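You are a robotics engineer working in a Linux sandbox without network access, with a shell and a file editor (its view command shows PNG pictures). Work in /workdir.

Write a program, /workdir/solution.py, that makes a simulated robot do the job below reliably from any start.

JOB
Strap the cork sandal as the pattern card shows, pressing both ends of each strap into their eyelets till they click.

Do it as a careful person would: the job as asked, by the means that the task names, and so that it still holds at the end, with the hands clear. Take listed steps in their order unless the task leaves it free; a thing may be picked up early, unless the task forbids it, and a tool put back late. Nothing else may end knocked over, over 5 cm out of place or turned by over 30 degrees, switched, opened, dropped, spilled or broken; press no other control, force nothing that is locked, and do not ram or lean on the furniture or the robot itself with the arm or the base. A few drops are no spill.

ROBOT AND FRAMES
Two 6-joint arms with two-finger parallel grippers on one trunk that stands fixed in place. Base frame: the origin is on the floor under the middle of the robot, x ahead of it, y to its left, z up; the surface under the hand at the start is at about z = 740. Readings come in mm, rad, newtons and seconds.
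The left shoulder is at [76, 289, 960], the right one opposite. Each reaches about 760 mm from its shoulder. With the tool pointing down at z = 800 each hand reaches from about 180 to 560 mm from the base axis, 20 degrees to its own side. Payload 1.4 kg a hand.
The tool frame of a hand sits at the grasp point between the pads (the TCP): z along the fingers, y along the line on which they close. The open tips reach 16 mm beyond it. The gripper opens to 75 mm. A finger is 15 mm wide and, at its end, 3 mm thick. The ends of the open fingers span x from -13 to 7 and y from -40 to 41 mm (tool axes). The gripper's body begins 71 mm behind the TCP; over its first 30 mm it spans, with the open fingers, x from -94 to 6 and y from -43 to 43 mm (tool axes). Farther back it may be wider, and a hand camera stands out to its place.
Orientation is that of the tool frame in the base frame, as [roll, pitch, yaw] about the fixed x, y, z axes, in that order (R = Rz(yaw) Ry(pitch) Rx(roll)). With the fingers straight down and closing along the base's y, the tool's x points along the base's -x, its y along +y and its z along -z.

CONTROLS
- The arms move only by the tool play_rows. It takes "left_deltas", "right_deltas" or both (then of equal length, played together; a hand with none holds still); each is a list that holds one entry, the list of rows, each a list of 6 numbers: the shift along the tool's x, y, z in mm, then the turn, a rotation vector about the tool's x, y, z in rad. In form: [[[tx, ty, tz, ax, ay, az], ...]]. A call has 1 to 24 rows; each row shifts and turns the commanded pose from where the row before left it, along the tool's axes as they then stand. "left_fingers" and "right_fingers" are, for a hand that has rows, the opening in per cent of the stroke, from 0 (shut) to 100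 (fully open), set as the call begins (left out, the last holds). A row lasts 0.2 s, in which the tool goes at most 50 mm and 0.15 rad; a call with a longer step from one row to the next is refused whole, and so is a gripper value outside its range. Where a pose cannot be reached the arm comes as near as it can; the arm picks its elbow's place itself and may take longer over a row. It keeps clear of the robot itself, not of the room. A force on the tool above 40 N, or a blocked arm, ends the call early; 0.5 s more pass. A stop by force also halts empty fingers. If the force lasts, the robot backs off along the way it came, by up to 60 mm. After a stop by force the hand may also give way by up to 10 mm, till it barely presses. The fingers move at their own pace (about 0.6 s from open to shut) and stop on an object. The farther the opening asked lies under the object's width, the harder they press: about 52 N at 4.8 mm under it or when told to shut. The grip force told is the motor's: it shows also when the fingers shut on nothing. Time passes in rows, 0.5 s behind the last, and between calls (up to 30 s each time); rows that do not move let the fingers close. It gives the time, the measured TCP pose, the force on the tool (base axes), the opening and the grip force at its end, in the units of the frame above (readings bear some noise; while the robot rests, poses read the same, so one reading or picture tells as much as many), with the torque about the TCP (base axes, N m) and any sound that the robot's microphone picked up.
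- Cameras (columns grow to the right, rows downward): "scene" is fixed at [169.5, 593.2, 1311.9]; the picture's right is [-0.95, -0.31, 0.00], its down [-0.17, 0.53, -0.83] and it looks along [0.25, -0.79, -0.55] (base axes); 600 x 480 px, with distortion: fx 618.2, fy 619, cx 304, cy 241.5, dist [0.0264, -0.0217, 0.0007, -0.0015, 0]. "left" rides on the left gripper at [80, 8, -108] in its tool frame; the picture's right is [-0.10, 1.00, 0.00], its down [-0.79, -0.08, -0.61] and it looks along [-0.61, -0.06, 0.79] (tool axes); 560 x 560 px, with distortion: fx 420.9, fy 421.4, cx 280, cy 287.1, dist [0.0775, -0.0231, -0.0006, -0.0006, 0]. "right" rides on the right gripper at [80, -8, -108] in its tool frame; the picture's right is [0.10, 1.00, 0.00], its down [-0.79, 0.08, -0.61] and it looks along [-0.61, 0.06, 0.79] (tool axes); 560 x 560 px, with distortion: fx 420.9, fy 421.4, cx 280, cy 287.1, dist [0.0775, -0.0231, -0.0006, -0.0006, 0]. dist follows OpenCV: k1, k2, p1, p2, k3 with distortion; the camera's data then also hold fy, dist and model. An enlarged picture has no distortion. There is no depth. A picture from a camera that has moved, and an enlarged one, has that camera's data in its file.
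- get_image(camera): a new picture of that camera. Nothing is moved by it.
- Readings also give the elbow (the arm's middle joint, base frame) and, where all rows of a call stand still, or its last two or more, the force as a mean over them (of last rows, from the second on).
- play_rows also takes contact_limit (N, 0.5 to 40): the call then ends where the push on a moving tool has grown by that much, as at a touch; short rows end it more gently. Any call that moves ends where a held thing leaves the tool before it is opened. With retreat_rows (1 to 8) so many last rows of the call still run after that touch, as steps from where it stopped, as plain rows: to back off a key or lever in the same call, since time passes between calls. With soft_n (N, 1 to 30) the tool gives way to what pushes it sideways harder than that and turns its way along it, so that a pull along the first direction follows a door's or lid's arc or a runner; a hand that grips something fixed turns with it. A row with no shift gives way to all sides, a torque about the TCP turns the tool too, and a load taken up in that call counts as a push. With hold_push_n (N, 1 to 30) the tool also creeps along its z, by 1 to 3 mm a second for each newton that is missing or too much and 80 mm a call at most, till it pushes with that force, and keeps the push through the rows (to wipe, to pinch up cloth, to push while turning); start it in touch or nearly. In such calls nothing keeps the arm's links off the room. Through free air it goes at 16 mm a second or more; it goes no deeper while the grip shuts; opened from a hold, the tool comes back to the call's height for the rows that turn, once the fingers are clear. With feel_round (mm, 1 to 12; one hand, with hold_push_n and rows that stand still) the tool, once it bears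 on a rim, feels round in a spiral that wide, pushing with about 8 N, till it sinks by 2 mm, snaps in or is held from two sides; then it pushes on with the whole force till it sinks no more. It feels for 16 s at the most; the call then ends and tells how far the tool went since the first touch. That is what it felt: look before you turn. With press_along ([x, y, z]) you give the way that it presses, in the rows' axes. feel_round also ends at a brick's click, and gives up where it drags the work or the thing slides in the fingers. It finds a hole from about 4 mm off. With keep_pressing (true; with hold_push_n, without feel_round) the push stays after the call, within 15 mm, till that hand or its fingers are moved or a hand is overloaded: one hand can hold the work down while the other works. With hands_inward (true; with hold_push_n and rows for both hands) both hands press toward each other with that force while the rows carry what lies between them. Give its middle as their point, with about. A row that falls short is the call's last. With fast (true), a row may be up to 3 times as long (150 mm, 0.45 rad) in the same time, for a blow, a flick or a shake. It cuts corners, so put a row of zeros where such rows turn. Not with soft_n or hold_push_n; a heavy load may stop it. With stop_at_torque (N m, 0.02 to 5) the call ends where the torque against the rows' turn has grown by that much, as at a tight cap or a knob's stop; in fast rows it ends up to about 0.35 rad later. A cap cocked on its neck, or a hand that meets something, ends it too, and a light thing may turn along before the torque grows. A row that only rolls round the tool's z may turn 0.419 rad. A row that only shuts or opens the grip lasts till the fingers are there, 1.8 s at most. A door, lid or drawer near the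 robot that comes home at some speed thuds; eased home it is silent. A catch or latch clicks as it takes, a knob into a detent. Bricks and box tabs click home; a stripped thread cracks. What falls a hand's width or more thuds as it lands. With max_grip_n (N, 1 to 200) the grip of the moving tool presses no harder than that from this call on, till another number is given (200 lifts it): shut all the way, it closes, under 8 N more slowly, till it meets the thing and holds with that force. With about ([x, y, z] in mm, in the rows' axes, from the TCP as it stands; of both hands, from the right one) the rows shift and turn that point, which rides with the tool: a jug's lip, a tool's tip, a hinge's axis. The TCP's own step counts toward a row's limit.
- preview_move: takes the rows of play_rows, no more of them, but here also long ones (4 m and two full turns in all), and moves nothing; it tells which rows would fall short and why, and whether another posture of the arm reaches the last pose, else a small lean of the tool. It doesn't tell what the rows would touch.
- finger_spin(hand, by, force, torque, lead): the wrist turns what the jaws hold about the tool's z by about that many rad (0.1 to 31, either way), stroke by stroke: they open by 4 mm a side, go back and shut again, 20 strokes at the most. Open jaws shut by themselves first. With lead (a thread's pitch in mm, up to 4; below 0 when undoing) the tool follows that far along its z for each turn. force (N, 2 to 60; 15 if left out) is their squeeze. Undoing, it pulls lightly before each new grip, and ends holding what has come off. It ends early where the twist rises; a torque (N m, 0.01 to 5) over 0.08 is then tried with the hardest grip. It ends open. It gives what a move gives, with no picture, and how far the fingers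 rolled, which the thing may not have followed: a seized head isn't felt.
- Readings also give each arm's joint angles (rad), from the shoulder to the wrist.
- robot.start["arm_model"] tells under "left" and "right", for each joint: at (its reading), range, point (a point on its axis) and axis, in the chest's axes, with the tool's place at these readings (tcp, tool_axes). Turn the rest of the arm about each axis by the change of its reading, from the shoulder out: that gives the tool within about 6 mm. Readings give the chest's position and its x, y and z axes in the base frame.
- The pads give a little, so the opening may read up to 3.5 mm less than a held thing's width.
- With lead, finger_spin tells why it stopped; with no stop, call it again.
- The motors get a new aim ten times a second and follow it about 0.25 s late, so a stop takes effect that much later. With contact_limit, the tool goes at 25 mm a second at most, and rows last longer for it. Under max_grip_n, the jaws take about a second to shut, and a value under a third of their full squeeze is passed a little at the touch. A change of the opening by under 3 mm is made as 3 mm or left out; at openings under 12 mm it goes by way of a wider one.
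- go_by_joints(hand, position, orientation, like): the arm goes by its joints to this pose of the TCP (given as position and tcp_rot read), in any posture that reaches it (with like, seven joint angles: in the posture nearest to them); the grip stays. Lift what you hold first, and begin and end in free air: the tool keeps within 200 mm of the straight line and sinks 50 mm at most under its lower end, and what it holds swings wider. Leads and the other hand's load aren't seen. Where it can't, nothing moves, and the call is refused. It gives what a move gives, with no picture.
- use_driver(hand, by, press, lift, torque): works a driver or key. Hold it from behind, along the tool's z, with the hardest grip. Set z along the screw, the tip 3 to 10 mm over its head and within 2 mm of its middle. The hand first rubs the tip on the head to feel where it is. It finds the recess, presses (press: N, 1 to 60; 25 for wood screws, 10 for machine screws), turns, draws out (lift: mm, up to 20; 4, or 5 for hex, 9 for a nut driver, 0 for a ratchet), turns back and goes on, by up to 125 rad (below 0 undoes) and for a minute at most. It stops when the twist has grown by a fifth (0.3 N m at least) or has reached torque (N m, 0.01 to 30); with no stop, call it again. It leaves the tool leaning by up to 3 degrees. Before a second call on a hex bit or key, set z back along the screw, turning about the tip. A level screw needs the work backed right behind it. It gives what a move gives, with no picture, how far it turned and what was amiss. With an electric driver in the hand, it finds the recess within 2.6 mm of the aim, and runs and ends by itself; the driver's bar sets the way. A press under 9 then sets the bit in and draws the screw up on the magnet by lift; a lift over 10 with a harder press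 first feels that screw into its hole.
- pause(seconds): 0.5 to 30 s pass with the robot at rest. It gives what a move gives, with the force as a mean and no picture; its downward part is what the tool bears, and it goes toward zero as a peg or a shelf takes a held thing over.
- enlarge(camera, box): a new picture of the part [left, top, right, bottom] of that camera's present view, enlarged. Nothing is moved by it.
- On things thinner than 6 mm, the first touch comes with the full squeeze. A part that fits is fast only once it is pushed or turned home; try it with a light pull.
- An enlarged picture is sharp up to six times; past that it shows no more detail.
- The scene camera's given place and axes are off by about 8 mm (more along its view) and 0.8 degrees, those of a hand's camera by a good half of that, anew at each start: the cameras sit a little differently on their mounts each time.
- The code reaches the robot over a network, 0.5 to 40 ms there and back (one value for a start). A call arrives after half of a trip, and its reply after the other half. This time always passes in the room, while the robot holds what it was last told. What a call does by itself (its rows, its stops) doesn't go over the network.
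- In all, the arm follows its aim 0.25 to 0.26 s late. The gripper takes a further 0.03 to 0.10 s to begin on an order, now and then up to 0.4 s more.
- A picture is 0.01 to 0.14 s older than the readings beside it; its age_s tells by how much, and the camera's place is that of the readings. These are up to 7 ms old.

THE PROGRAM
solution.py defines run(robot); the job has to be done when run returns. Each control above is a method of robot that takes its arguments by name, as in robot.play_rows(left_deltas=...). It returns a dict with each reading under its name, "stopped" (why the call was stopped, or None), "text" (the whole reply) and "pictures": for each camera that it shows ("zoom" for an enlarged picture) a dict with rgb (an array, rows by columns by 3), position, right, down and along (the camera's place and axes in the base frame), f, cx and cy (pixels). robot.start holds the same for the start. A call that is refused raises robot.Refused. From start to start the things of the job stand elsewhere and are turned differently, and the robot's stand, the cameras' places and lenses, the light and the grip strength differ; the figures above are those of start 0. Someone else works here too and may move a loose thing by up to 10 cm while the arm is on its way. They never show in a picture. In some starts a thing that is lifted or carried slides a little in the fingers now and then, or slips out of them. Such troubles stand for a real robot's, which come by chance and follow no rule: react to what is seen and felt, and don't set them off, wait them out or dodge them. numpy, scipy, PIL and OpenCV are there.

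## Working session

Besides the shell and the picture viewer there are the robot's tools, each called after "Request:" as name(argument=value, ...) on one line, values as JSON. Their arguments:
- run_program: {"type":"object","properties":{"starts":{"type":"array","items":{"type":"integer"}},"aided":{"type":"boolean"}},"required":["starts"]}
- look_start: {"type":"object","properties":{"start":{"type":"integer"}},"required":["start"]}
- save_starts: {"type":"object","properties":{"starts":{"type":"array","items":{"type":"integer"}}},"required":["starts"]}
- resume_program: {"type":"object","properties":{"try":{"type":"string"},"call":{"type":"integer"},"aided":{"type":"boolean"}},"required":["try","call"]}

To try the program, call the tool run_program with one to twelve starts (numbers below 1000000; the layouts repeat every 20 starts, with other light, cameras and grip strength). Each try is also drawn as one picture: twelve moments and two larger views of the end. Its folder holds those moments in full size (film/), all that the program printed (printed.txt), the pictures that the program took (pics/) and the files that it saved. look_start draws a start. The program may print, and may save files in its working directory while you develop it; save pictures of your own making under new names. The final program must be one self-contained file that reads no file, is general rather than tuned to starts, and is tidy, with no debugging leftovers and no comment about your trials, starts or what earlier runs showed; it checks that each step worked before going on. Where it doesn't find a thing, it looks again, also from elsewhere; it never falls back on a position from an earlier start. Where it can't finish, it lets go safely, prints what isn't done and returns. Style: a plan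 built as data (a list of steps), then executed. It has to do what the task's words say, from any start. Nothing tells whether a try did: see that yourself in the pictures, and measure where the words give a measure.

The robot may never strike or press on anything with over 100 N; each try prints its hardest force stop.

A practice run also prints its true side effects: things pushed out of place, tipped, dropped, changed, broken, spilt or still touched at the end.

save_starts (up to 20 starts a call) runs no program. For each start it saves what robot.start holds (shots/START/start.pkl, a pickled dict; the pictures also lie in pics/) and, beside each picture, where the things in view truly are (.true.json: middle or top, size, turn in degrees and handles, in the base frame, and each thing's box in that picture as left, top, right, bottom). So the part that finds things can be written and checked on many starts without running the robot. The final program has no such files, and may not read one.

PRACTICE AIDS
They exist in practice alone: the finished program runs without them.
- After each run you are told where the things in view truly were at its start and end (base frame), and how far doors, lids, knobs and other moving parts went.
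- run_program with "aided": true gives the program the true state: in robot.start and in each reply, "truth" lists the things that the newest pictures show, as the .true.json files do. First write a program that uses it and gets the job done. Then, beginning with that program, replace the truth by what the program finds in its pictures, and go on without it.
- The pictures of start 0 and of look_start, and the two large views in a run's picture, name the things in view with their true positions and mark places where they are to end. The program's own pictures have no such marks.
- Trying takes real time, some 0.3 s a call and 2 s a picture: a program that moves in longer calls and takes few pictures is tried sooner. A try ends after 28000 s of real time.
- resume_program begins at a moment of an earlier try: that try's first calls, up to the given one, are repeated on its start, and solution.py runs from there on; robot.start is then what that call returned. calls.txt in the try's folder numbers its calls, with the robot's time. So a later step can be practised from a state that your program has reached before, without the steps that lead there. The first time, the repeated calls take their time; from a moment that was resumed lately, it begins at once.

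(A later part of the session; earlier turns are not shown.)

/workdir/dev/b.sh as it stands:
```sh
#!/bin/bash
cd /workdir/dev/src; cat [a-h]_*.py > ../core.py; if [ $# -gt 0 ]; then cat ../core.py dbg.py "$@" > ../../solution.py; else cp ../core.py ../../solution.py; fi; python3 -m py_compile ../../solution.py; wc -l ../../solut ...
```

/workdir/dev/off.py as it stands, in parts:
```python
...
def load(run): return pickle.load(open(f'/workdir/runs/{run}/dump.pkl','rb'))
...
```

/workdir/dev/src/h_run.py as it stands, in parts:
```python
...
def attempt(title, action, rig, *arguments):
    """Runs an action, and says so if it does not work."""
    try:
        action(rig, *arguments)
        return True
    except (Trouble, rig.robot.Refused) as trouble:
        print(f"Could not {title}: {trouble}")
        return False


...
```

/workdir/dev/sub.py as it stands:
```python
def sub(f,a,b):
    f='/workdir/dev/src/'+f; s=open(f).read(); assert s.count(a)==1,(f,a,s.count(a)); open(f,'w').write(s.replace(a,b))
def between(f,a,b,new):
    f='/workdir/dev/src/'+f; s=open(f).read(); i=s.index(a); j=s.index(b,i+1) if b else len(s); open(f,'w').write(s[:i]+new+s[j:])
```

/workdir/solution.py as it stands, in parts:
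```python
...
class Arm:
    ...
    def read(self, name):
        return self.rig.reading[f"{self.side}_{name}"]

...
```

Request:
run_program(starts=[62,6,7,10], aided=true)

```text
start 62: the program ran to its end; ended at 869 s after 710 calls; force stops 0; side effects: none; picture: runs/048_start62/film.png
truly, at the start (base frame, mm): red strap middle [509.0, -245.0, 744.0]; red strap end middle [430.0, -241.0, 746.0], turned -93.0 degrees; red strap end middle [588.0, -249.0, 746.0], turned -93.0 degrees; white strap middle [476.0, 90.0, 744.0]; white strap end middle [388.0, 89.0, 746.0], turned -89.0 degrees; white strap end middle [564.0, 93.0, 746.0], turned -89.0 degrees; green strap middle [450.0, -327.0, 744.0]; green strap end middle [359.0, -364.0, 746.0], turned -68.0 degrees; green strap end middle [540.0, -289.0, 746.0], turned -68.0 degrees; black strap middle [479.0, 18.0, 743.0]; black strap end middle [369.0, 18.0, 746.0], turned -90.0 degrees; black strap end middle [590.0, 19.0, 746.0], turned -90.0 degrees; heel tip middle [396.0, 164.0, 762.0], turned 180.0 degrees; heel plate middle [474.0, 164.0, 759.0], turned 180.0 degrees; cork filler middle [407.0, 252.0, 759.0], turned -180.0 degrees; cork sandal sole middle [485.0, -119.0, 760.0], turned 0.0 degrees
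truly, at the end (base frame, mm): red strap middle [540.0, -116.0, 813.0]; red strap end middle [557.0, -84.0, 775.0], turned -161.0 degrees; red strap end middle [515.0, -152.0, 776.0], turned -168.0 degrees; white strap middle [537.0, -117.0, 816.0]; white strap end middle [559.0, -149.0, 775.0], turned -54.0 degrees; white strap end middle [513.0, -87.0, 775.0], turned 2.0 degrees; green strap middle [468.0, -121.0, 827.0]; green strap end middle [469.0, -103.0, 775.0], turned -168.0 degrees; green strap end middle [470.0, -145.0, 775.0], turned -162.0 degrees; black strap middle [415.0, -130.0, 832.0]; black strap end middle [416.0, -141.0, 775.0], turned -62.0 degrees; black strap end middle [415.0, -99.0, 775.0], turned -20.0 degrees; unsoled court shoe middle [475.0, 371.0, 830.0], turned -180.0 degrees; cork filler middle [407.0, 252.0, 759.0], turned -180.0 degrees; heel tip middle [396.0, 164.0, 762.0], turned 180.0 degrees; stretcher handle middle [300.0, -538.0, 766.0], turned 90.0 degrees
All straps are in.
710 calls

start 6: the program ran to its end; ended at 782 s after 634 calls; force stops 0; side effects: none; picture: runs/048_start6/film.png
truly, at the start (base frame, mm): red strap middle [336.0, -175.0, 744.0]; red strap end middle [258.0, -163.0, 746.0], turned -99.0 degrees; red strap end middle [414.0, -186.0, 746.0], turned -98.0 degrees; white strap middle [348.0, 69.0, 744.0]; white strap end middle [262.0, 86.0, 746.0], turned -101.0 degrees; white strap end middle [435.0, 52.0, 746.0], turned -101.0 degrees; green strap middle [380.0, -273.0, 744.0]; green strap end middle [285.0, -247.0, 746.0], turned -105.0 degrees; green strap end middle [475.0, -298.0, 746.0], turned -105.0 degrees; black strap middle [389.0, 37.0, 743.0];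 black strap end middle [278.0, 41.0, 746.0], turned -92.0 degrees; black strap end middle [499.0, 33.0, 746.0], turned -92.0 degrees; heel tip middle [296.0, 214.0, 762.0], turned 180.0 degrees; cork sandal sole middle [385.0, -69.0, 760.0], turned 0.0 degrees; heel plate middle [374.0, 214.0, 759.0], turned 180.0 degrees; heel block middle [420.0, -430.0, 762.0], turned -90.0 degrees
truly, at the end (base frame, mm): red strap middle [437.0, -68.0, 811.0]; red strap end middle [458.0, -35.0, 775.0], turned -171.0 degrees; red strap end middle [414.0, -103.0, 775.0], turned -163.0 degrees; white strap middle [440.0, -70.0, 819.0]; white strap end middle [458.0, -100.0, 775.0], turned -50.0 degrees; white strap end middle [414.0, -38.0, 775.0], turned -1.0 degrees; green strap middle [374.0, -67.0, 826.0]; green strap end middle [370.0, -53.0, 775.0], turned -154.0 degrees; green strap end middle [370.0, -95.0, 775.0], turned -161.0 degrees; black strap middle [314.0, -80.0, 831.0]; black strap end middle [316.0, -91.0, 775.0], turned -40.0 degrees; black strap end middle [316.0, -49.0, 775.0], turned -10.0 degrees; unsoled court shoe middle [375.0, 421.0, 830.0], turned -180.0 degrees; cork filler middle [307.0, 302.0, 759.0], turned -180.0 degrees; heel tip middle [296.0, 214.0, 762.0], turned 180.0 degrees; parts board middle [375.0, 262.0, 752.0], turned -90.0 degrees
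All straps are in.
634 calls

start 7: the program ran to its end; ended at 934 s after 740 calls; force stops 0; side effects: none; picture: runs/048_start7/film.png
truly, at the start (base frame, mm): red strap middle [356.0, -61.0, 744.0]; red strap end middle [279.0, -43.0, 746.0], turned -103.0 degrees; red strap end middle [433.0, -78.0, 746.0], turned -103.0 degrees; white strap middle [371.0, 198.0, 746.0]; white strap end middle [297.0, 151.0, 746.0], turned -50.0 degrees; white strap end middle [450.0, 237.0, 746.0], turned -65.0 degrees; green strap middle [320.0, -122.0, 744.0]; green strap end middle [418.0, -128.0, 746.0], turned -94.0 degrees; black strap middle [345.0, 181.0, 743.0]; black strap end middle [234.0, 185.0, 746.0], turned -92.0 degrees; black strap end middle [455.0, 181.0, 746.0], turned -88.0 degrees; cork sandal sole middle [335.0, 31.0, 760.0], turned 0.0 degrees; heel plate middle [324.0, 314.0, 759.0], turned 180.0 degrees; block heel middle [399.0, 314.0, 764.0], turned 180.0 degrees; parts board middle [325.0, 362.0, 752.0], turned -90.0 degrees; rubber tread middle [387.0, 402.0, 760.0], turned -180.0 degrees
truly, at the end (base frame, mm): red strap middle [389.0, 33.0, 811.0]; red strap end middle [408.0, 66.0, 775.0], turned -170.0 degrees; red strap end middle [364.0, -3.0, 775.0], turned -167.0 degrees; white strap middle [387.0, 31.0, 818.0]; white strap end middle [408.0, 1.0, 775.0], turned 39.0 degrees; white strap end middle [364.0, 63.0, 775.0], turned -71.0 degrees; green strap middle [321.0, 35.0, 825.0]; green strap end middle [319.0, 48.0, 775.0], turned -131.0 degrees; green strap end middle [320.0, 5.0, 775.0], turned -162.0 degrees; black strap middle [264.0, 19.0, 831.0]; black strap end middle [266.0, 9.0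, 775.0], turned -25.0 degrees; black strap end middle [265.0, 51.0, 775.0], turned -4.0 degrees; heel plate middle [324.0, 314.0, 759.0], turned 180.0 degrees; cork filler middle [257.0, 402.0, 759.0], turned -180.0 degrees; heel block middle [370.0, -330.0, 762.0], turned -90.0 degrees; parts board middle [325.0, 362.0, 752.0], turned -90.0 degrees
All straps are in.
740 calls

start 10: the program ran to its end; ended at 760 s after 605 calls; force stops 0; side effects: none; picture: runs/048_start10/film.png
truly, at the start (base frame, mm): red strap middle [344.0, -162.0, 744.0]; red strap end middle [265.0, -168.0, 746.0], turned -85.0 degrees; red strap end middle [422.0, -155.0, 746.0], turned -85.0 degrees; white strap middle [363.0, 111.0, 744.0]; white strap end middle [276.0, 125.0, 746.0], turned -99.0 degrees; white strap end middle [450.0, 98.0, 746.0], turned -99.0 degrees; green strap middle [302.0, -255.0, 744.0]; green strap end middle [207.0, -232.0, 746.0], turned -103.0 degrees; green strap end middle [398.0, -276.0, 746.0], turned -103.0 degrees; black strap middle [325.0, 19.0, 743.0]; black strap end middle [214.0, 14.0, 746.0], turned -88.0 degrees; black strap end middle [435.0, 23.0, 746.0], turned -88.0 degrees; heel plate middle [324.0, 214.0, 759.0], turned -180.0 degrees; heel tip middle [246.0, 214.0, 762.0], turned -180.0 degrees; block heel middle [399.0, 214.0, 764.0], turned -180.0 degrees; cork sandal sole middle [335.0, -69.0, 760.0], turned 0.0 degrees
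truly, at the end (base frame, mm): red strap middle [389.0, -68.0, 814.0]; red strap end middle [409.0, -35.0, 775.0], turned -165.0 degrees; red strap end middle [365.0, -103.0, 775.0], turned -158.0 degrees; white strap middle [390.0, -70.0, 819.0]; white strap end middle [409.0, -100.0, 775.0], turned -64.0 degrees; white strap end middle [365.0, -37.0, 775.0], turned -2.0 degrees; green strap middle [323.0, -67.0, 826.0]; green strap end middle [320.0, -53.0, 775.0], turned -153.0 degrees; green strap end middle [321.0, -95.0, 775.0], turned -164.0 degrees; black strap middle [261.0, -77.0, 833.0]; black strap end middle [266.0, -91.0, 775.0], turned -22.0 degrees; black strap end middle [267.0, -49.0, 775.0], turned -23.0 degrees; unsoled court shoe middle [325.0, 421.0, 830.0], turned -180.0 degrees; cork filler middle [257.0, 302.0, 759.0], turned -180.0 degrees; rubber tread middle [387.0, 302.0, 760.0], turned -180.0 degrees; parts board middle [325.0, 262.0, 752.0], turned -90.0 degrees
All straps are in.
605 calls
```

```bash
cd /workdir; cat dev/t60.py; python3 dev/t60.py 048; for s in 62 6 7 10; do echo $s $(grep " press [1-4]" runs/048_start$s/trace.txt | awk '{printf "%s%s ", $3, ($5=="True"?"":"x")}'); done; sed -n '/pick up the red/,/red strap.s other end in/p' runs/048_start62/trace.txt | cut -c1-200
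```

```text
import pickle,sys,glob,numpy as np,re
for d in sorted(sum([glob.glob(f'/workdir/runs/{p}*') for p in sys.argv[1:]],[])):
    try: L=pickle.load(open(d+'/log.pkl','rb'))
    except Exception: continue
    steps=[(int(m.group(1)),m.group(2)) for m in (re.match(r'(\d+) ([a-z].*?) \[',l) for l in open(d+'/trace.txt')) if m]
    S=[(i,np.array(t['centre']),t['tilt'],t['yaw']) for i,(n,k,o) in enumerate(L) for t in o.get('truth') or [] if t['name']=='cork sandal sole']
    if not S: continue
    out=[];lo=0
    for hi,title in steps:
        s=[x for x in S if lo<x[0]<=hi]
        E=[t['tilt'] for n,k,o in L[lo+1:hi+1] for t in o.get('truth') or [] if t['name'].endswith('strap end') and t['centre'][2]<780.5 and abs(t['centre'][1]-S[0][1][1])<40 and t['centre'][2]>770]
        if s and (max(x[2] for x in s)>0 or max(x[1][2] for x in s)>760 or max(E,default=0)>4): out.append((title.replace("press the ","").replace("strap's ","").replace(' end in',''),int(max(x[1][2] for x in s)-760),max(x[2] for x in s),max(E,default=0)))
        lo=hi
    last={}
    for n,k,o in L[-40:]:
        for t in o.get('truth') or []:
            if t['name'].endswith('strap end') and t['centre'][2]<781 and t['centre'][2]>770: last[(t['name'][0],t['centre'][1]>S[0][1][1])]=(int(t['centre'][2]-775),t['tilt'])
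    print(d[-11:],out,' END',[v for k,v in sorted(last.items())])
048_start10 [('red first', 0, 0, 5), ('take the green other end', 0, 0, 9), ('green first', 0, 0, 5)]  END [(0, 0), (0, 2), (0, 4), (0, 2), (0, 3), (0, 2), (0, 1), (0, 2)]
/048_start6 []  END [(0, 0), (0, 2), (0, 3), (0, 2), (0, 1), (0, 1), (0, 1), (0, 1)]
048_start62 [('red other', 15, 12, 8), ('take the white other end', 0, 0, 6), ('white first', 0, 0, 6), ('white other', 0, 0, 5), ('green first', 0, 0, 5), ('green other', 0, 0, 5), ('black first', 0, 0, 5), ('black other', 0, 0, 5), ('confirm that all ends are in', 0, 0, 5)]  END [(0, 1), (0, 1), (0, 2), (0, 1), (1, 5), (0, 2), (0, 2), (0, 3)]
/048_start7 [('red first', 0, 0, 6)]  END [(0, 1), (0, 1), (0, 3), (0, 3), (0, 2), (0, 1), (0, 1), (0, 3)]
62 2R 2R 1Lx 1L 2Lx 2L 2L 1R 3Rx 3R 3L 4L 4L 4R
6 2R 1L 2L 2L 1R 3R 3L 4Lx 4L 4L 4R
7 2Rx 2Rx 2R 1L 1L 2L 2L 1R 3Rx 3R 3L 3L 4Lx 4L 4L 4R 4R
10 2Rx 2R 1L 2L 2L 1R 3Rx 3R 3L 4L 4L 4R 4R
96 pick up the red strap [('right', 10.5, 45, [1.1, 0.0, -0.9])] t 107.4 24
123 take the red strap's other end [('left', 10.5, -46, [0.1, 0.0, 1.3]), ('right', 10.5, 45, [1.1, 0.0, -0.9])] t 145.6 32
SLIDE left -12 [ 2.8  0.  -0.3]
SLIDE right 8 [-0.1  0.  -2.1]
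  128 2R pred [  1.7 -20.4   9.9] tip [  1.5 -21.8   9.6] [ 0. -7.] [ 0. 35.] [1 1] ([1.5, -20.9, 9.0], 9)
  134 2R pred [ 0.3 -0.5  2.5] tip [ 1.1 -2.   1. ] [-0.  0.] [ 0. 30.] [2 1] ([1.5, -2.9, 1.0], 1)
  138 2R pred [ 0.2 -0.9  4.2] tip [ 0.6 -1.8  4.3] [ 1. -1.] [ 0. 37.] [2 1] ([0.5, -1.9, 4.0], 1)
  142 2R pred [ 0.5 -0.9  2.8] tip [ 0.9 -1.2  3.6] [ 0. -1.] [ 0. 32.] [2 1] ([0.5, -0.9, 3.0], 1)
  156 press 2R 15 True 13 [-0.5 -0.1 -0.9] [-0.3  0.3 -8.8]
  175 press 2R 20 True 14 [-0.1 -0.1 -8.8] [-0.4 -0.5 -9.7]
179 press the red strap's first end in [('left', 10.5, -35, [2.6, 0.0, 2.6])] t 210.7 36
  188 1L pred [-2.7  2.3  5.8] tip [-9.5  2.2  5.2] [-8.  9.] [45. 35.] [3 2] ([-6.8, 0.9, 5.0], 13)
  195 1L pred [-0.9  1.6  1. ] tip [ 2.  -1.6  1.3] [1. 1.] [45. 36.] [2 2] ([2.2, 1.9, 2.0], 1)
  202 1L pred [-0.9  0.5  3.8] tip [-1.1  0.9  3.9] [0. 0.] [48. 38.] [2 2] ([-0.8, 3.9, 5.0], 1)
  222 press 1L 15 False 19 [ 0.8 -1.4 -0.9] [ -1.3  -2.5 -10.2]
  240 press 1L 15 True 11 [ -0.1  -0.1 -10. ] [  0.1  -0.3 -13.9]
246 press the red strap's other end in [] t 286.6 39
```

```bash
cd /workdir; cat > dev/t76.py <<'EOF'
import pickle,sys,numpy as np
run,lo,hi=sys.argv[1].split(':'); col=sys.argv[2]
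L=pickle.load(open(f'runs/{run}/log.pkl','rb'))
for i,(n,k,o) in enumerate(L):
    if int(lo)<=i<=int(hi):
        T=[(t['name'][:9],t['centre'],t['tilt'],t['yaw']) for t in o.get('truth') or [] if t['name'] in('cork sandal sole',col+' strap end')] if n in('get_image','enlarge') else ''
        if n=='play_rows': print(i,'t',o['t'],[a[0] for a in k if a.endswith('deltas')],len(next(v for a,v in k.items() if a.endswith('deltas'))[0]),o['left_position'],o['left_force'],o['left_grip_width'],o['right_position'],o['right_grip_width'],[l for l in o['text'].split('\n') if l.startswith('heard')])
        elif T: print(i,n,T)
EOF
python3 dev/t76.py 048_start62:154:206 red
```

```text
154 t 177.2 ['r'] 4 [454.1, -115.4, 846.7] [-0.3, 0.2, 0.5] 10.5 [510.8, -162.4, 780.5] 10.5 []
155 t 178.3 ['r'] 3 [454.1, -115.4, 846.7] [-1.1, -0.1, -0.3] 10.5 [510.8, -161.0, 782.5] 10.5 []
156 t 179.4 ['r'] 3 [454.2, -115.4, 846.7] [0.0, -0.4, 0.1] 10.5 [511.7, -159.5, 786.0] 10.5 []
157 t 180.9 ['r'] 4 [454.1, -115.4, 846.6] [-0.7, 0.4, 0.3] 10.5 [510.9, -159.5, 785.5] 21.4 []
158 t 181.7 ['r'] 1 [454.1, -115.4, 846.6] [0.3, 0.6, -0.3] 10.5 [510.7, -159.5, 786.2] 21.4 []
159 t 182.4 ['r'] 1 [454.1, -115.4, 846.6] [-1.2, -0.7, 0.2] 10.5 [512.0, -160.5, 787.1] 21.6 []
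160 t 183.3 ['r'] 1 [454.1, -115.4, 846.6] [-0.6, 0.2, 0.0] 10.5 [511.0, -160.5, 788.5] 21.6 []
161 t 185.2 ['r'] 6 [454.1, -115.4, 846.6] [-0.3, -1.2, 0.2] 10.5 [511.5, -160.2, 788.9] 10.5 []
162 t 186.6 ['r'] 4 [454.1, -115.4, 846.6] [-0.5, 0.4, -0.2] 10.5 [511.2, -160.8, 787.7] 10.5 []
163 t 187.9 ['r'] 4 [454.1, -115.4, 846.6] [0.2, 1.4, 0.0] 10.5 [510.1, -161.2, 787.0] 10.5 []
164 t 189.2 ['r'] 4 [454.1, -115.4, 846.5] [0.0, -0.2, 0.4] 10.5 [509.8, -161.1, 786.4] 10.5 []
165 t 190.6 ['r'] 4 [454.1, -115.4, 846.5] [-0.5, 0.0, 0.6] 10.5 [510.5, -161.1, 785.6] 10.5 []
166 t 191.9 ['r'] 4 [454.1, -115.4, 846.5] [-0.8, 0.6, 0.6] 10.5 [511.7, -162.7, 784.8] 10.5 []
167 t 193.2 ['r'] 4 [454.1, -115.4, 846.5] [0.2, 0.0, 0.6] 10.5 [511.3, -161.9, 784.1] 10.5 []
168 t 194.6 ['r'] 4 [454.1, -115.4, 846.5] [0.0, 0.5, -0.2] 10.5 [510.7, -161.1, 783.9] 10.5 []
169 t 195.9 ['r'] 4 [454.2, -115.4, 846.5] [-1.0, 0.1, -0.4] 10.5 [511.3, -162.2, 783.7] 10.5 []
170 t 197.3 ['r'] 4 [454.2, -115.4, 846.5] [-0.2, -0.2, 0.9] 10.5 [511.1, -161.8, 783.2] 10.5 []
171 t 198.6 ['r'] 4 [454.2, -115.4, 846.5] [0.6, -0.2, -0.2] 10.5 [512.0, -162.9, 782.8] 10.5 []
172 t 199.9 ['r'] 4 [454.2, -115.4, 846.5] [0.1, 0.2, -0.2] 10.5 [511.2, -162.7, 782.1] 10.5 []
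173 t 201.3 ['r'] 4 [454.2, -115.4, 846.5] [0.7, -0.5, 1.2] 10.5 [510.7, -162.1, 781.9] 10.5 []
174 t 202.4 ['r'] 3 [454.2, -115.4, 846.4] [-0.4, 0.4, 0.1] 10.5 [510.9, -161.2, 784.3] 10.5 []
175 t 203.6 ['r'] 3 [454.2, -115.4, 846.5] [0.3, 0.5, 0.2] 10.5 [511.0, -160.3, 788.2] 10.5 []
176 t 205.1 ['r'] 4 [454.2, -115.4, 846.4] [-1.2, 0.0, 0.1] 10.5 [510.0, -160.4, 786.7] 21.4 []
177 t 206.8 ['r'] 6 [454.2, -115.4, 846.4] [0.1, 0.0, 0.6] 10.5 [514.9, -195.5, 818.1] 21.6 []
179 t 210.7 ['r'] 16 [454.2, -115.5, 846.4] [0.7, -0.2, -0.9] 10.5 [302.0, -342.5, 968.4] 21.6 []
180 t 212.2 ['l'] 4 [505.1, -108.4, 846.5] [-8.1, 6.4, 0.4] 10.5 [302.0, -342.4, 968.4] 21.6 []
181 t 213.6 ['l'] 4 [556.0, -102.6, 842.1] [-8.4, 5.9, 0.3] 10.5 [301.9, -342.4, 968.3] 21.6 []
182 t 214.5 ['l'] 2 [550.7, -95.1, 823.8] [-6.1, 2.3, 1.1] 10.5 [301.9, -342.4, 968.3] 21.6 []
183 t 215.3 ['l'] 1 [553.3, -96.2, 825.3] [9.1, -9.4, -0.5] 10.5 [301.9, -342.4, 968.3] 21.6 []
184 t 216.4 ['r'] 1 [553.5, -95.5, 823.8] [7.9, -8.1, 0.4] 10.5 [302.4, -343.2, 968.3] 75.0 []
186 t 219.0 ['r'] 8 [553.6, -95.4, 824.0] [8.3, -7.5, -0.3] 10.5 [402.5, -123.3, 893.8] 75.0 []
187 enlarge [('red strap', [552.0, -84.0, 790.0], 13, -151.0), ('red strap', [516.0, -152.0, 775.0], 5, -159.0), ('cork sand', [486.0, -119.0, 760.0], 0, 0.0)]
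188 enlarge [('red strap', [552.0, -84.0, 790.0], 13, -151.0), ('red strap', [516.0, -152.0, 775.0], 5, -159.0), ('cork sand', [486.0, -119.0, 760.0], 0, 0.0)]
189 t 220.5 ['l'] 2 [553.2, -88.7, 821.5] [7.8, -8.1, 0.2] 10.5 [402.4, -123.2, 893.7] 75.0 []
190 t 221.2 ['l'] 1 [558.6, -90.0, 826.3] [8.1, -6.1, 0.4] 10.5 [402.3, -123.3, 893.6] 75.0 []
191 t 221.9 ['l'] 1 [557.2, -89.3, 825.6] [5.8, -4.2, -0.3] 10.5 [402.3, -123.3, 893.6] 75.0 []
192 t 222.7 ['l'] 1 [556.6, -90.6, 828.1] [-4.1, 2.4, -0.4] 10.5 [402.3, -123.3, 893.5] 75.0 []
193 t 223.4 ['l'] 1 [554.9, -88.3, 822.5] [6.1, -4.9, -0.2] 10.5 [402.3, -123.3, 893.5] 75.0 []
194 enlarge [('red strap', [561.0, -83.0, 787.0], 1, -151.0), ('red strap', [517.0, -149.0, 787.0], 12, -159.0), ('cork sand', [486.0, -119.0, 767.0], 8, 1.0)]
195 enlarge [('red strap', [561.0, -83.0, 787.0], 1, -151.0), ('red strap', [517.0, -149.0, 787.0], 12, -159.0), ('cork sand', [486.0, -119.0, 767.0], 8, 1.0)]
196 t 224.7 ['l'] 1 [553.8, -86.1, 824.7] [7.9, -7.4, -0.4] 10.5 [402.2, -123.3, 893.4] 75.0 []
197 t 225.5 ['l'] 1 [552.5, -84.9, 822.0] [7.1, -6.2, 0.1] 10.5 [402.2, -123.4, 893.4] 75.0 []
198 t 226.2 ['l'] 1 [552.9, -84.9, 824.2] [-0.1, -1.2, 0.4] 10.5 [402.2, -123.4, 893.3] 75.0 []
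199 t 227.0 ['l'] 1 [552.8, -85.3, 825.1] [-1.4, 0.3, 0.1] 10.5 [402.2, -123.4, 893.3] 75.0 []
200 t 227.7 ['l'] 1 [552.5, -85.8, 824.9] [-3.0, 1.8, -0.2] 10.5 [402.1, -123.4, 893.3] 75.0 []
201 enlarge [('red strap', [558.0, -81.0, 790.0], 1, -152.0), ('red strap', [517.0, -149.0, 787.0], 12, -159.0), ('cork sand', [486.0, -119.0, 767.0], 8, 1.0)]
202 enlarge [('red strap', [558.0, -81.0, 790.0], 1, -152.0), ('red strap', [517.0, -149.0, 787.0], 12, -159.0), ('cork sand', [486.0, -119.0, 767.0], 8, 1.0)]
203 t 230.8 ['l'] 10 [554.1, -87.9, 820.2] [-6.3, 2.9, 0.8] 10.5 [401.9, -123.2, 893.1] 75.0 []
204 t 232.1 ['l'] 4 [552.9, -87.6, 818.0] [-6.4, 3.6, 3.4] 10.5 [401.9, -123.3, 893.1] 75.0 []
205 t 233.4 ['l'] 4 [551.2, -87.3, 814.8] [-0.2, -0.2, 5.6] 10.5 [401.9, -123.3, 893.1] 75.0 []
206 t 234.8 ['l'] 4 [549.4, -88.5, 814.1] [6.2, -4.6, 4.4] 10.5 [401.9, -123.3, 893.0] 75.0 []
```

```bash
cd /workdir; dev/b.sh; cat > dev/lint.py <<'EOF'
import ast,collections,re
src=open('/workdir/solution.py').read(); T=ast.parse(src)
loads=collections.Counter(n.id for n in ast.walk(T) if isinstance(n,ast.Name) and isinstance(n.ctx,ast.Load))
attrs=collections.Counter(n.attr for n in ast.walk(T) if isinstance(n,ast.Attribute) and isinstance(n.ctx,ast.Load))
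for n in T.body:
    if isinstance(n,(ast.FunctionDef,ast.ClassDef)) and not loads[n.name]: print('unused',n.name)
    if isinstance(n,ast.Assign):
        for x in ast.walk(n.targets[0]):
            if isinstance(x,ast.Name) and not loads[x.id]: print('unused',x.id)
    if isinstance(n,(ast.Import,ast.ImportFrom)):
        for a in n.names:
            if not loads[a.asname or a.name]: print('unused import',a.name)
    if isinstance(n,ast.ClassDef):
        for m in n.body:
            if isinstance(m,ast.FunctionDef) and not attrs[m.name] and m.name!='__init__': print('unused method',m.name)
for f in ast.walk(T):
    if isinstance(f,ast.FunctionDef):
        L={n.id for n in ast.walk(f) if isinstance(n,ast.Name) and isinstance(n.ctx,ast.Load)}
        S={n.id for n in ast.walk(f) if isinstance(n,ast.Name) and isinstance(n.ctx,ast.Store)}|{a.arg for a in f.args.args}
        if S-L-{'_','self'}: print(f.name,'unused locals',S-L-{'_','self'})
for n in ast.walk(T):
    if isinstance(n,ast.Attribute) and isinstance(n.ctx,ast.Store) and not attrs[n.attr]: print('attr',n.attr)
names=[n.name for n in T.body if isinstance(n,(ast.FunctionDef,ast.ClassDef))]; print([k for k,v in collections.Counter(names).items() if v>1])
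print([i+1 for i,l in enumerate(src.split('\n')) if len(l)>120 or l!=l.rstrip()])
print([l for l in src.split('\n') if re.search(r'truth|pickle|open\(|trial|debug|TODO|print\(',l)])
print('no docstring:',[n.name for n in T.body if isinstance(n,ast.FunctionDef) and not ast.get_docstring(n)])
EOF
python3 dev/lint.py
```

```text
1757 ../../solution.py
[]
[]
['        print(f"Could not {title}: {trouble}")', '            print("Not done:", "; ".join(step.title for step in steps))', '    print("All straps are in.")']
no docstring: ['unit', 'turn', 'rotvec', 'pose', 'inverse', 'apply', 'shifted', 'level', 'heading_of', 'degrees_between', 'sample', 'body_gap', 'base_pose', 'follow', 'retire', 'slant_of', 'tool_heading', 'backed_off', 'lift', 'plugged', 'entered', 'strap_steps']
```

```bash
cd /workdir; python3 - <<'EOF'
exec(open('/workdir/dev/sub.py').read())
sub('h_run.py', '''    """Runs an action, and says so if it does not work."""''', '''    """Runs an action, and says so if it does not work. A fit with too little to go on raises ValueError."""''')
sub('h_run.py', "except (Trouble, rig.robot.Refused) as trouble:", "except (Trouble, ValueError, rig.robot.Refused) as trouble:")
EOF
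dev/b.sh; python3 dev/lint.py | head -3; rm -rf dev/src_bak7; cp -r dev/src dev/src_bak7; cp solution.py dev/sol_049.py; md5sum solution.py
```

```text
1757 ../../solution.py
[]
[]
['        print(f"Could not {title}: {trouble}")', '            print("Not done:", "; ".join(step.title for step in steps))', '    print("All straps are in.")']
2f866bfd719da8d48d63ede7c3b89b65  solution.py
```

Request:
run_program(starts=[112,233,354,475,596,617,738,859,980,1007], aided=false)

```text
start 112: the program ran to its end; ended at 864 s after 678 calls; force stops 0; side effects: none; picture: runs/049_start112/film.png
truly, at the start (base frame, mm): red strap middle [441.0, -231.0, 744.0]; red strap end middle [365.0, -251.0, 746.0], turned -75.0 degrees; red strap end middle [517.0, -210.0, 746.0], turned -75.0 degrees; white strap middle [501.0, 86.0, 744.0]; white strap end middle [413.0, 87.0, 746.0], turned -90.0 degrees; white strap end middle [589.0, 86.0, 746.0], turned -90.0 degrees; green strap middle [502.0, -334.0, 744.0]; green strap end middle [407.0, -310.0, 746.0], turned -104.0 degrees; green strap end middle [597.0, -358.0, 746.0], turned -104.0 degrees; black strap middle [462.0, 15.0, 743.0]; black strap end middle [353.0, 29.0, 746.0], turned -97.0 degrees; black strap end middle [572.0, 2.0, 746.0], turned -97.0 degrees; unsoled court shoe middle [475.0, 371.0, 830.0], turned -180.0 degrees; leather sole middle [475.0, 495.0, 782.0], turned -180.0 degrees; cork filler middle [407.0, 252.0, 759.0], turned -180.0 degrees; sole rest middle [475.0, 520.0, 770.0], turned -180.0 degrees
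truly, at the end (base frame, mm): red strap middle [540.0, -118.0, 812.0]; red strap end middle [558.0, -84.0, 775.0], turned -161.0 degrees; red strap end middle [515.0, -153.0, 775.0], turned -172.0 degrees; white strap middle [539.0, -120.0, 818.0]; white strap end middle [558.0, -149.0, 775.0], turned -54.0 degrees; white strap end middle [514.0, -87.0, 775.0], turned 6.0 degrees; green strap middle [469.0, -121.0, 827.0]; green strap end middle [470.0, -103.0, 775.0], turned -164.0 degrees; green strap end middle [470.0, -145.0, 775.0], turned -159.0 degrees; black strap middle [414.0, -132.0, 831.0]; black strap end middle [416.0, -141.0, 775.0], turned -79.0 degrees; black strap end middle [416.0, -99.0, 775.0], turned -11.0 degrees; unsoled court shoe middle [475.0, 371.0, 830.0], turned -180.0 degrees; cork filler middle [407.0, 252.0, 759.0], turned -180.0 degrees; stretcher handle middle [300.0, -538.0, 766.0], turned 90.0 degrees; heel tip middle [396.0, 164.0, 762.0], turned 180.0 degrees
Could not calibrate the left hand: a fingertip of the left hand was not seen
All straps are in.

start 233: the program ran to its end; ended at 831 s after 665 calls; force stops 0; side effects: none; picture: runs/049_start233/film.png
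truly, at the start (base frame, mm): red strap middle [286.0, -153.0, 744.0]; red strap end middle [208.0, -140.0, 746.0], turned -99.0 degrees; red strap end middle [364.0, -164.0, 746.0], turned -99.0 degrees; white strap middle [333.0, 103.0, 744.0]; white strap end middle [247.0, 84.0, 746.0], turned -78.0 degrees; white strap end middle [419.0, 122.0, 746.0], turned -78.0 degrees; green strap middle [340.0, -266.0, 744.0]; green strap end middle [248.0, -234.0, 746.0], turned -109.0 degrees; green strap end middle [433.0, -298.0, 746.0], turned -109.0 degrees; black strap middle [316.0, 21.0, 743.0]; black strap end middle [207.0, 3.0, 746.0], turned -81.0 degrees; black strap end middle [425.0, 39.0, 746.0], turned -81.0 degrees; cork sandal sole middle [335.0, -69.0, 760.0], turned 0.0 degrees; heel tip middle [246.0, 214.0, 762.0], turned 180.0 degrees; heel plate middle [324.0, 214.0, 759.0], turned 180.0 degrees; block heel middle [399.0, 214.0, 764.0], turned 180.0 degrees
truly, at the end (base frame, mm): red strap middle [389.0, -67.0, 813.0]; red strap end middle [409.0, -34.0, 775.0], turned -172.0 degrees; red strap end middle [365.0, -102.0, 775.0], turned -164.0 degrees; white strap middle [391.0, -69.0, 818.0]; white strap end middle [409.0, -99.0, 775.0], turned -46.0 degrees; white strap end middle [364.0, -37.0, 775.0], turned -10.0 degrees; green strap middle [324.0, -67.0, 826.0]; green strap end middle [320.0, -52.0, 775.0], turned -159.0 degrees; green strap end middle [321.0, -95.0, 775.0], turned -159.0 degrees; black strap middle [262.0, -79.0, 832.0]; black strap end middle [266.0, -91.0, 775.0], turned -29.0 degrees; black strap end middle [266.0, -49.0, 776.0], turned -31.0 degrees; unsoled court shoe middle [325.0, 421.0, 830.0], turned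 -180.0 degrees; cork filler middle [257.0, 302.0, 759.0], turned -180.0 degrees; rubber tread middle [387.0, 302.0, 760.0], turned -180.0 degrees; parts board middle [325.0, 262.0, 752.0], turned -90.0 degrees
All straps are in.

start 354: the program ran to its end; ended at 826 s after 686 calls; force stops 0; side effects: none; picture: runs/049_start354/film.png
truly, at the start (base frame, mm): red strap middle [393.0, -149.0, 744.0]; red strap end middle [314.0, -148.0, 746.0], turned -91.0 degrees; red strap end middle [472.0, -150.0, 746.0], turned -91.0 degrees; white strap middle [425.0, 107.0, 744.0]; white strap end middle [350.0, 61.0, 746.0], turned -58.0 degrees; white strap end middle [499.0, 154.0, 746.0], turned -58.0 degrees; green strap middle [398.0, -206.0, 744.0]; green strap end middle [301.0, -193.0, 746.0], turned -98.0 degrees; green strap end middle [495.0, -219.0, 746.0], turned -98.0 degrees; black strap middle [368.0, 52.0, 743.0]; black strap end middle [260.0, 29.0, 746.0], turned -78.0 degrees; black strap end middle [476.0, 75.0, 746.0], turned -78.0 degrees; heel tip middle [296.0, 214.0, 762.0], turned 180.0 degrees; heel plate middle [374.0, 214.0, 759.0], turned 180.0 degrees; cork sandal sole middle [385.0, -69.0, 760.0], turned 0.0 degrees; block heel middle [449.0, 214.0, 764.0], turned 180.0 degrees
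truly, at the end (base frame, mm): red strap middle [438.0, -68.0, 812.0]; red strap end middle [458.0, -34.0, 775.0], turned -177.0 degrees; red strap end middle [414.0, -103.0, 775.0], turned -161.0 degrees; white strap middle [440.0, -69.0, 818.0]; white strap end middle [458.0, -100.0, 775.0], turned -39.0 degrees; white strap end middle [414.0, -37.0, 775.0], turned -7.0 degrees; green strap middle [374.0, -68.0, 826.0]; green strap end middle [369.0, -53.0, 775.0], turned -153.0 degrees; green strap end middle [370.0, -95.0, 775.0], turned -159.0 degrees; black strap middle [313.0, -81.0, 831.0]; black strap end middle [315.0, -91.0, 775.0], turned -41.0 degrees; black strap end middle [315.0, -49.0, 775.0], turned -21.0 degrees; unsoled court shoe middle [375.0, 421.0, 830.0], turned -180.0 degrees; cork filler middle [307.0, 302.0, 759.0], turned -180.0 degrees; heel tip middle [296.0, 214.0, 762.0], turned 180.0 degrees; parts board middle [375.0, 262.0, 752.0], turned -90.0 degrees
All straps are in.

start 475: the program ran to its end; ended at 846 s after 675 calls; force stops 0; side effects: none; picture: runs/049_start475/film.png
truly, at the start (base frame, mm): red strap middle [364.0, -93.0, 744.0]; red strap end middle [285.0, -92.0, 746.0], turned -91.0 degrees; red strap end middle [443.0, -94.0, 746.0], turned -91.0 degrees; white strap middle [386.0, 245.0, 744.0]; white strap end middle [299.0, 232.0, 746.0], turned -81.0 degrees; white strap end middle [473.0, 260.0, 746.0], turned -81.0 degrees; green strap middle [344.0, -155.0, 744.0]; green strap end middle [248.0, -134.0, 746.0], turned -102.0 degrees; green strap end middle [440.0, -176.0, 746.0], turned -102.0 degrees; black strap middle [437.0, 156.0, 743.0]; black strap end middle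 [327.0, 148.0, 746.0], turned -86.0 degrees; black strap end middle [547.0, 165.0, 746.0], turned -86.0 degrees; cork sandal sole middle [385.0, 31.0, 760.0], turned 0.0 degrees; heel tip middle [296.0, 314.0, 762.0], turned -180.0 degrees; heel plate middle [374.0, 314.0, 759.0], turned -180.0 degrees; block heel middle [449.0, 314.0, 764.0], turned -180.0 degrees
truly, at the end (base frame, mm): red strap middle [440.0, 32.0, 812.0]; red strap end middle [458.0, 66.0, 775.0], turned -135.0 degrees; red strap end middle [414.0, -2.0, 775.0], turned -162.0 degrees; white strap middle [439.0, 31.0, 819.0]; white strap end middle [458.0, 1.0, 775.0], turned -45.0 degrees; white strap end middle [414.0, 63.0, 775.0], turned 22.0 degrees; green strap middle [372.0, 34.0, 826.0]; green strap end middle [369.0, 48.0, 775.0], turned -130.0 degrees; green strap end middle [370.0, 6.0, 775.0], turned -156.0 degrees; black strap middle [314.0, 18.0, 831.0]; black strap end middle [316.0, 9.0, 775.0], turned -8.0 degrees; black strap end middle [316.0, 51.0, 775.0], turned -2.0 degrees; heel plate middle [374.0, 314.0, 759.0], turned -180.0 degrees; stretcher handle middle [200.0, -388.0, 766.0], turned 90.0 degrees; parts board middle [375.0, 362.0, 752.0], turned -90.0 degrees; unsoled court shoe middle [375.0, 521.0, 830.0], turned -180.0 degrees
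All straps are in.

start 596: the program ran to its end; ended at 772 s after 600 calls; force stops 0; side effects: none; picture: runs/049_start596/film.png
truly, at the start (base frame, mm): red strap middle [405.0, -178.0, 744.0]; red strap end middle [327.0, -174.0, 746.0], turned -93.0 degrees; red strap end middle [484.0, -182.0, 746.0], turned -93.0 degrees; white strap middle [410.0, 107.0, 744.0]; white strap end middle [331.0, 68.0, 746.0], turned -64.0 degrees; white strap end middle [489.0, 146.0, 746.0], turned -64.0 degrees; green strap middle [395.0, -269.0, 744.0]; green strap end middle [299.0, -291.0, 746.0], turned -77.0 degrees; green strap end middle [490.0, -246.0, 746.0], turned -77.0 degrees; black strap middle [389.0, 28.0, 743.0]; black strap end middle [280.0, 43.0, 746.0], turned -98.0 degrees; black strap end middle [499.0, 13.0, 746.0], turned -98.0 degrees; heel tip middle [296.0, 214.0, 762.0], turned 180.0 degrees; cork sandal sole middle [385.0, -69.0, 760.0], turned 0.0 degrees; heel plate middle [374.0, 214.0, 759.0], turned 180.0 degrees; heel block middle [420.0, -430.0, 762.0], turned -90.0 degrees
truly, at the end (base frame, mm): red strap middle [438.0, -68.0, 812.0]; red strap end middle [458.0, -33.0, 775.0], turned -169.0 degrees; red strap end middle [415.0, -102.0, 775.0], turned -165.0 degrees; white strap middle [440.0, -69.0, 818.0]; white strap end middle [459.0, -99.0, 775.0], turned -41.0 degrees; white strap end middle [414.0, -37.0, 775.0], turned -2.0 degrees; green strap middle [375.0, -67.0, 826.0]; green strap end middle [369.0, -53.0, 775.0], turned -130.0 degrees; green strap end middle [370.0, -95.0, 775.0], turned -164.0 degrees; black strap middle [314.0, -82.0, 831.0]; black strap end middle [316.0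, -92.0, 775.0], turned -43.0 degrees; black strap end middle [315.0, -49.0, 775.0], turned -31.0 degrees; unsoled court shoe middle [375.0, 421.0, 830.0], turned -180.0 degrees; cork filler middle [307.0, 302.0, 759.0], turned -180.0 degrees; heel tip middle [296.0, 214.0, 762.0], turned 180.0 degrees; parts board middle [375.0, 262.0, 752.0], turned -90.0 degrees
All straps are in.

start 617: the program ran to its end; ended at 762 s after 603 calls; force stops 0; side effects: none; picture: runs/049_start617/film.png
truly, at the start (base frame, mm): red strap middle [359.0, -177.0, 744.0]; red strap end middle [281.0, -164.0, 746.0], turned -100.0 degrees; red strap end middle [437.0, -190.0, 746.0], turned -99.0 degrees; white strap middle [488.0, 76.0, 745.0]; white strap end middle [423.0, 17.0, 746.0], turned -47.0 degrees; white strap end middle [555.0, 133.0, 746.0], turned -50.0 degrees; green strap middle [388.0, -285.0, 744.0]; green strap end middle [293.0, -261.0, 746.0], turned -103.0 degrees; black strap middle [397.0, 63.0, 743.0]; black strap end middle [300.0, 116.0, 746.0], turned -118.0 degrees; black strap end middle [495.0, 12.0, 746.0], turned -117.0 degrees; heel tip middle [296.0, 214.0, 762.0], turned 180.0 degrees; heel plate middle [374.0, 214.0, 759.0], turned 180.0 degrees; cork sandal sole middle [385.0, -69.0, 760.0], turned 0.0 degrees; block heel middle [449.0, 214.0, 764.0], turned 180.0 degrees; parts board middle [375.0, 262.0, 752.0], turned -90.0 degrees
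truly, at the end (base frame, mm): red strap middle [438.0, -68.0, 813.0]; red strap end middle [458.0, -35.0, 775.0], turned -166.0 degrees; red strap end middle [414.0, -103.0, 775.0], turned -163.0 degrees; white strap middle [439.0, -71.0, 818.0]; white strap end middle [458.0, -101.0, 775.0], turned -29.0 degrees; white strap end middle [414.0, -38.0, 775.0], turned -4.0 degrees; green strap middle [374.0, -69.0, 826.0]; green strap end middle [369.0, -53.0, 775.0], turned -165.0 degrees; green strap end middle [370.0, -95.0, 775.0], turned -153.0 degrees; black strap middle [314.0, -80.0, 832.0]; black strap end middle [315.0, -91.0, 775.0], turned -53.0 degrees; black strap end middle [316.0, -49.0, 775.0], turned -16.0 degrees; cork filler middle [307.0, 302.0, 759.0], turned -180.0 degrees; heel tip middle [296.0, 214.0, 762.0], turned 180.0 degrees; parts board middle [375.0, 262.0, 752.0], turned -90.0 degrees; rubber tread middle [437.0, 302.0, 760.0], turned -180.0 degrees
All straps are in.

start 738: the program ran to its end; ended at 768 s after 598 calls; force stops 0; side effects: none; picture: runs/049_start738/film.png
truly, at the start (base frame, mm): red strap middle [429.0, -49.0, 744.0]; red strap end middle [350.0, -48.0, 746.0], turned -91.0 degrees; red strap end middle [508.0, -50.0, 746.0], turned -91.0 degrees; white strap middle [443.0, 210.0, 744.0]; white strap end middle [356.0, 199.0, 746.0], turned -82.0 degrees; white strap end middle [530.0, 223.0, 746.0], turned -82.0 degrees; green strap middle [470.0, -159.0, 744.0]; green strap end middle [379.0, -194.0, 746.0], turned -68.0 degrees; green strap end middle [561.0, -122.0, 746.0], turned -68.0 degrees; black strap middle [418.0, 154.0, 743.0]; black strap end middle [308.0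, 171.0, 746.0], turned -99.0 degrees; black strap end middle [527.0, 138.0, 746.0], turned -99.0 degrees; heel tip middle [346.0, 314.0, 762.0], turned -180.0 degrees; cork sandal sole middle [435.0, 31.0, 760.0], turned 0.0 degrees; heel plate middle [424.0, 314.0, 759.0], turned -180.0 degrees; block heel middle [499.0, 314.0, 764.0], turned -180.0 degrees
truly, at the end (base frame, mm): red strap middle [488.0, 31.0, 812.0]; red strap end middle [508.0, 64.0, 775.0], turned -176.0 degrees; red strap end middle [464.0, -4.0, 775.0], turned -164.0 degrees; white strap middle [489.0, 29.0, 818.0]; white strap end middle [508.0, -1.0, 775.0], turned -41.0 degrees; white strap end middle [464.0, 62.0, 775.0], turned 7.0 degrees; green strap middle [425.0, 31.0, 826.0]; green strap end middle [420.0, 47.0, 775.0], turned -135.0 degrees; green strap end middle [420.0, 5.0, 775.0], turned -162.0 degrees; black strap middle [364.0, 18.0, 831.0]; black strap end middle [365.0, 9.0, 775.0], turned -25.0 degrees; black strap end middle [366.0, 51.0, 775.0], turned -9.0 degrees; heel tip middle [346.0, 314.0, 762.0], turned -180.0 degrees; stretcher handle middle [250.0, -388.0, 766.0], turned 90.0 degrees; heel plate middle [424.0, 314.0, 759.0], turned -180.0 degrees; parts board middle [425.0, 362.0, 752.0], turned -90.0 degrees
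All straps are in.

start 859: the program ran to its end; ended at 733 s after 573 calls; force stops 0; side effects: none; picture: runs/049_start859/film.png
truly, at the start (base frame, mm): red strap middle [428.0, -234.0, 744.0]; red strap end middle [350.0, -247.0, 746.0], turned -80.0 degrees; red strap end middle [506.0, -220.0, 746.0], turned -80.0 degrees; white strap middle [446.0, 51.0, 744.0]; white strap end middle [359.0, 41.0, 746.0], turned -83.0 degrees; white strap end middle [533.0, 63.0, 746.0], turned -83.0 degrees; green strap middle [452.0, -315.0, 744.0]; green strap end middle [360.0, -349.0, 746.0], turned -70.0 degrees; green strap end middle [544.0, -280.0, 746.0], turned -70.0 degrees; black strap middle [413.0, -15.0, 743.0]; black strap end middle [306.0, -44.0, 746.0], turned -75.0 degrees; black strap end middle [520.0, 14.0, 746.0], turned -75.0 degrees; heel tip middle [346.0, 164.0, 762.0], turned -180.0 degrees; cork sandal sole middle [435.0, -119.0, 760.0], turned 0.0 degrees; heel plate middle [424.0, 164.0, 759.0], turned -180.0 degrees; cork filler middle [357.0, 252.0, 759.0], turned -180.0 degrees
truly, at the end (base frame, mm): red strap middle [489.0, -118.0, 812.0]; red strap end middle [508.0, -85.0, 775.0], turned -171.0 degrees; red strap end middle [464.0, -153.0, 775.0], turned -157.0 degrees; white strap middle [489.0, -120.0, 818.0]; white strap end middle [508.0, -150.0, 775.0], turned -53.0 degrees; white strap end middle [464.0, -88.0, 775.0], turned 1.0 degrees; green strap middle [420.0, -119.0, 827.0]; green strap end middle [420.0, -103.0, 775.0], turned -150.0 degrees; green strap end middle [420.0, -145.0, 775.0], turned -158.0 degrees; black strap middle [364.0, -131.0, 831.0]; black strap end middle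 [365.0, -141.0, 775.0], turned -55.0 degrees; black strap end middle [366.0, -99.0, 775.0], turned -16.0 degrees; stretcher handle middle [250.0, -538.0, 766.0], turned 90.0 degrees; parts board middle [425.0, 212.0, 752.0], turned -90.0 degrees; heel block middle [470.0, -480.0, 762.0], turned -90.0 degrees; cork sandal sole middle [434.0, -119.0, 760.0], turned 0.0 degrees
All straps are in.

start 980: the program ran to its end; ended at 831 s after 642 calls; force stops 0; side effects: none; picture: runs/049_start980/film.png
truly, at the start (base frame, mm): red strap middle [291.0, -170.0, 744.0]; red strap end middle [215.0, -192.0, 746.0], turned -73.0 degrees; red strap end middle [366.0, -147.0, 746.0], turned -73.0 degrees; white strap middle [290.0, 94.0, 744.0]; white strap end middle [203.0, 106.0, 746.0], turned -98.0 degrees; white strap end middle [378.0, 82.0, 746.0], turned -98.0 degrees; green strap middle [424.0, -238.0, 744.0]; green strap end middle [326.0, -235.0, 746.0], turned -92.0 degrees; green strap end middle [522.0, -240.0, 746.0], turned -92.0 degrees; black strap middle [317.0, 39.0, 743.0]; black strap end middle [211.0, 6.0, 746.0], turned -73.0 degrees; black strap end middle [422.0, 72.0, 746.0], turned -73.0 degrees; cork sandal sole middle [335.0, -69.0, 760.0], turned 0.0 degrees; heel tip middle [246.0, 214.0, 762.0], turned 180.0 degrees; heel plate middle [324.0, 214.0, 759.0], turned 180.0 degrees; block heel middle [399.0, 214.0, 764.0], turned 180.0 degrees
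truly, at the end (base frame, mm): red strap middle [388.0, -68.0, 812.0]; red strap end middle [408.0, -34.0, 775.0], turned -177.0 degrees; red strap end middle [364.0, -103.0, 775.0], turned -159.0 degrees; white strap middle [389.0, -70.0, 818.0]; white strap end middle [408.0, -100.0, 775.0], turned -67.0 degrees; white strap end middle [364.0, -37.0, 775.0], turned -12.0 degrees; green strap middle [322.0, -67.0, 826.0]; green strap end middle [320.0, -52.0, 775.0], turned -169.0 degrees; green strap end middle [320.0, -95.0, 775.0], turned -156.0 degrees; black strap middle [258.0, -77.0, 832.0]; black strap end middle [266.0, -91.0, 775.0], turned 7.0 degrees; black strap end middle [266.0, -49.0, 775.0], turned -28.0 degrees; unsoled court shoe middle [325.0, 421.0, 830.0], turned -180.0 degrees; cork filler middle [257.0, 302.0, 759.0], turned -180.0 degrees; rubber tread middle [387.0, 302.0, 760.0], turned -180.0 degrees; parts board middle [325.0, 262.0, 752.0], turned -90.0 degrees
Could not calibrate the right hand: a fingertip of the right hand was not seen
All straps are in.

start 1007: the program ran to its end; ended at 821 s after 631 calls; force stops 0; side effects: none; picture: runs/049_start1007/film.png
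truly, at the start (base frame, mm): red strap middle [356.0, -61.0, 744.0]; red strap end middle [279.0, -43.0, 746.0], turned -103.0 degrees; red strap end middle [433.0, -78.0, 746.0], turned -103.0 degrees; white strap middle [371.0, 198.0, 746.0]; white strap end middle [297.0, 151.0, 746.0], turned -50.0 degrees; white strap end middle [450.0, 237.0, 746.0], turned -65.0 degrees; green strap middle [320.0, -122.0, 744.0]; green strap end middle [223.0, -115.0, 746.0], turned -94.0 degrees; green strap end middle [418.0, -128.0, 746.0], turned -94.0 degrees; black strap middle [345.0, 181.0, 743.0]; black strap end middle [234.0, 185.0, 746.0], turned -92.0 degrees; black strap end middle [455.0, 181.0, 746.0], turned -88.0 degrees; cork sandal sole middle [335.0, 31.0, 760.0], turned 0.0 degrees; heel plate middle [324.0, 314.0, 759.0], turned 180.0 degrees; block heel middle [399.0, 314.0, 764.0], turned 180.0 degrees; heel tip middle [246.0, 314.0, 762.0], turned 180.0 degrees
truly, at the end (base frame, mm): red strap middle [388.0, 32.0, 812.0]; red strap end middle [408.0, 66.0, 775.0], turned -170.0 degrees; red strap end middle [364.0, -3.0, 775.0], turned -166.0 degrees; white strap middle [385.0, 31.0, 818.0]; white strap end middle [408.0, 1.0, 775.0], turned 43.0 degrees; white strap end middle [364.0, 63.0, 775.0], turned -70.0 degrees; green strap middle [320.0, 34.0, 826.0]; green strap end middle [319.0, 47.0, 775.0], turned -141.0 degrees; green strap end middle [320.0, 5.0, 775.0], turned -158.0 degrees; black strap middle [264.0, 18.0, 831.0]; black strap end middle [266.0, 8.0, 775.0], turned -16.0 degrees; black strap end middle [265.0, 51.0, 775.0], turned -4.0 degrees; heel tip middle [246.0, 314.0, 762.0], turned 180.0 degrees; heel plate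 middle [324.0, 314.0, 759.0], turned 180.0 degrees; cork filler middle [257.0, 402.0, 759.0], turned -180.0 degrees; heel block middle [370.0, -330.0, 762.0], turned -90.0 degrees
All straps are in.
```

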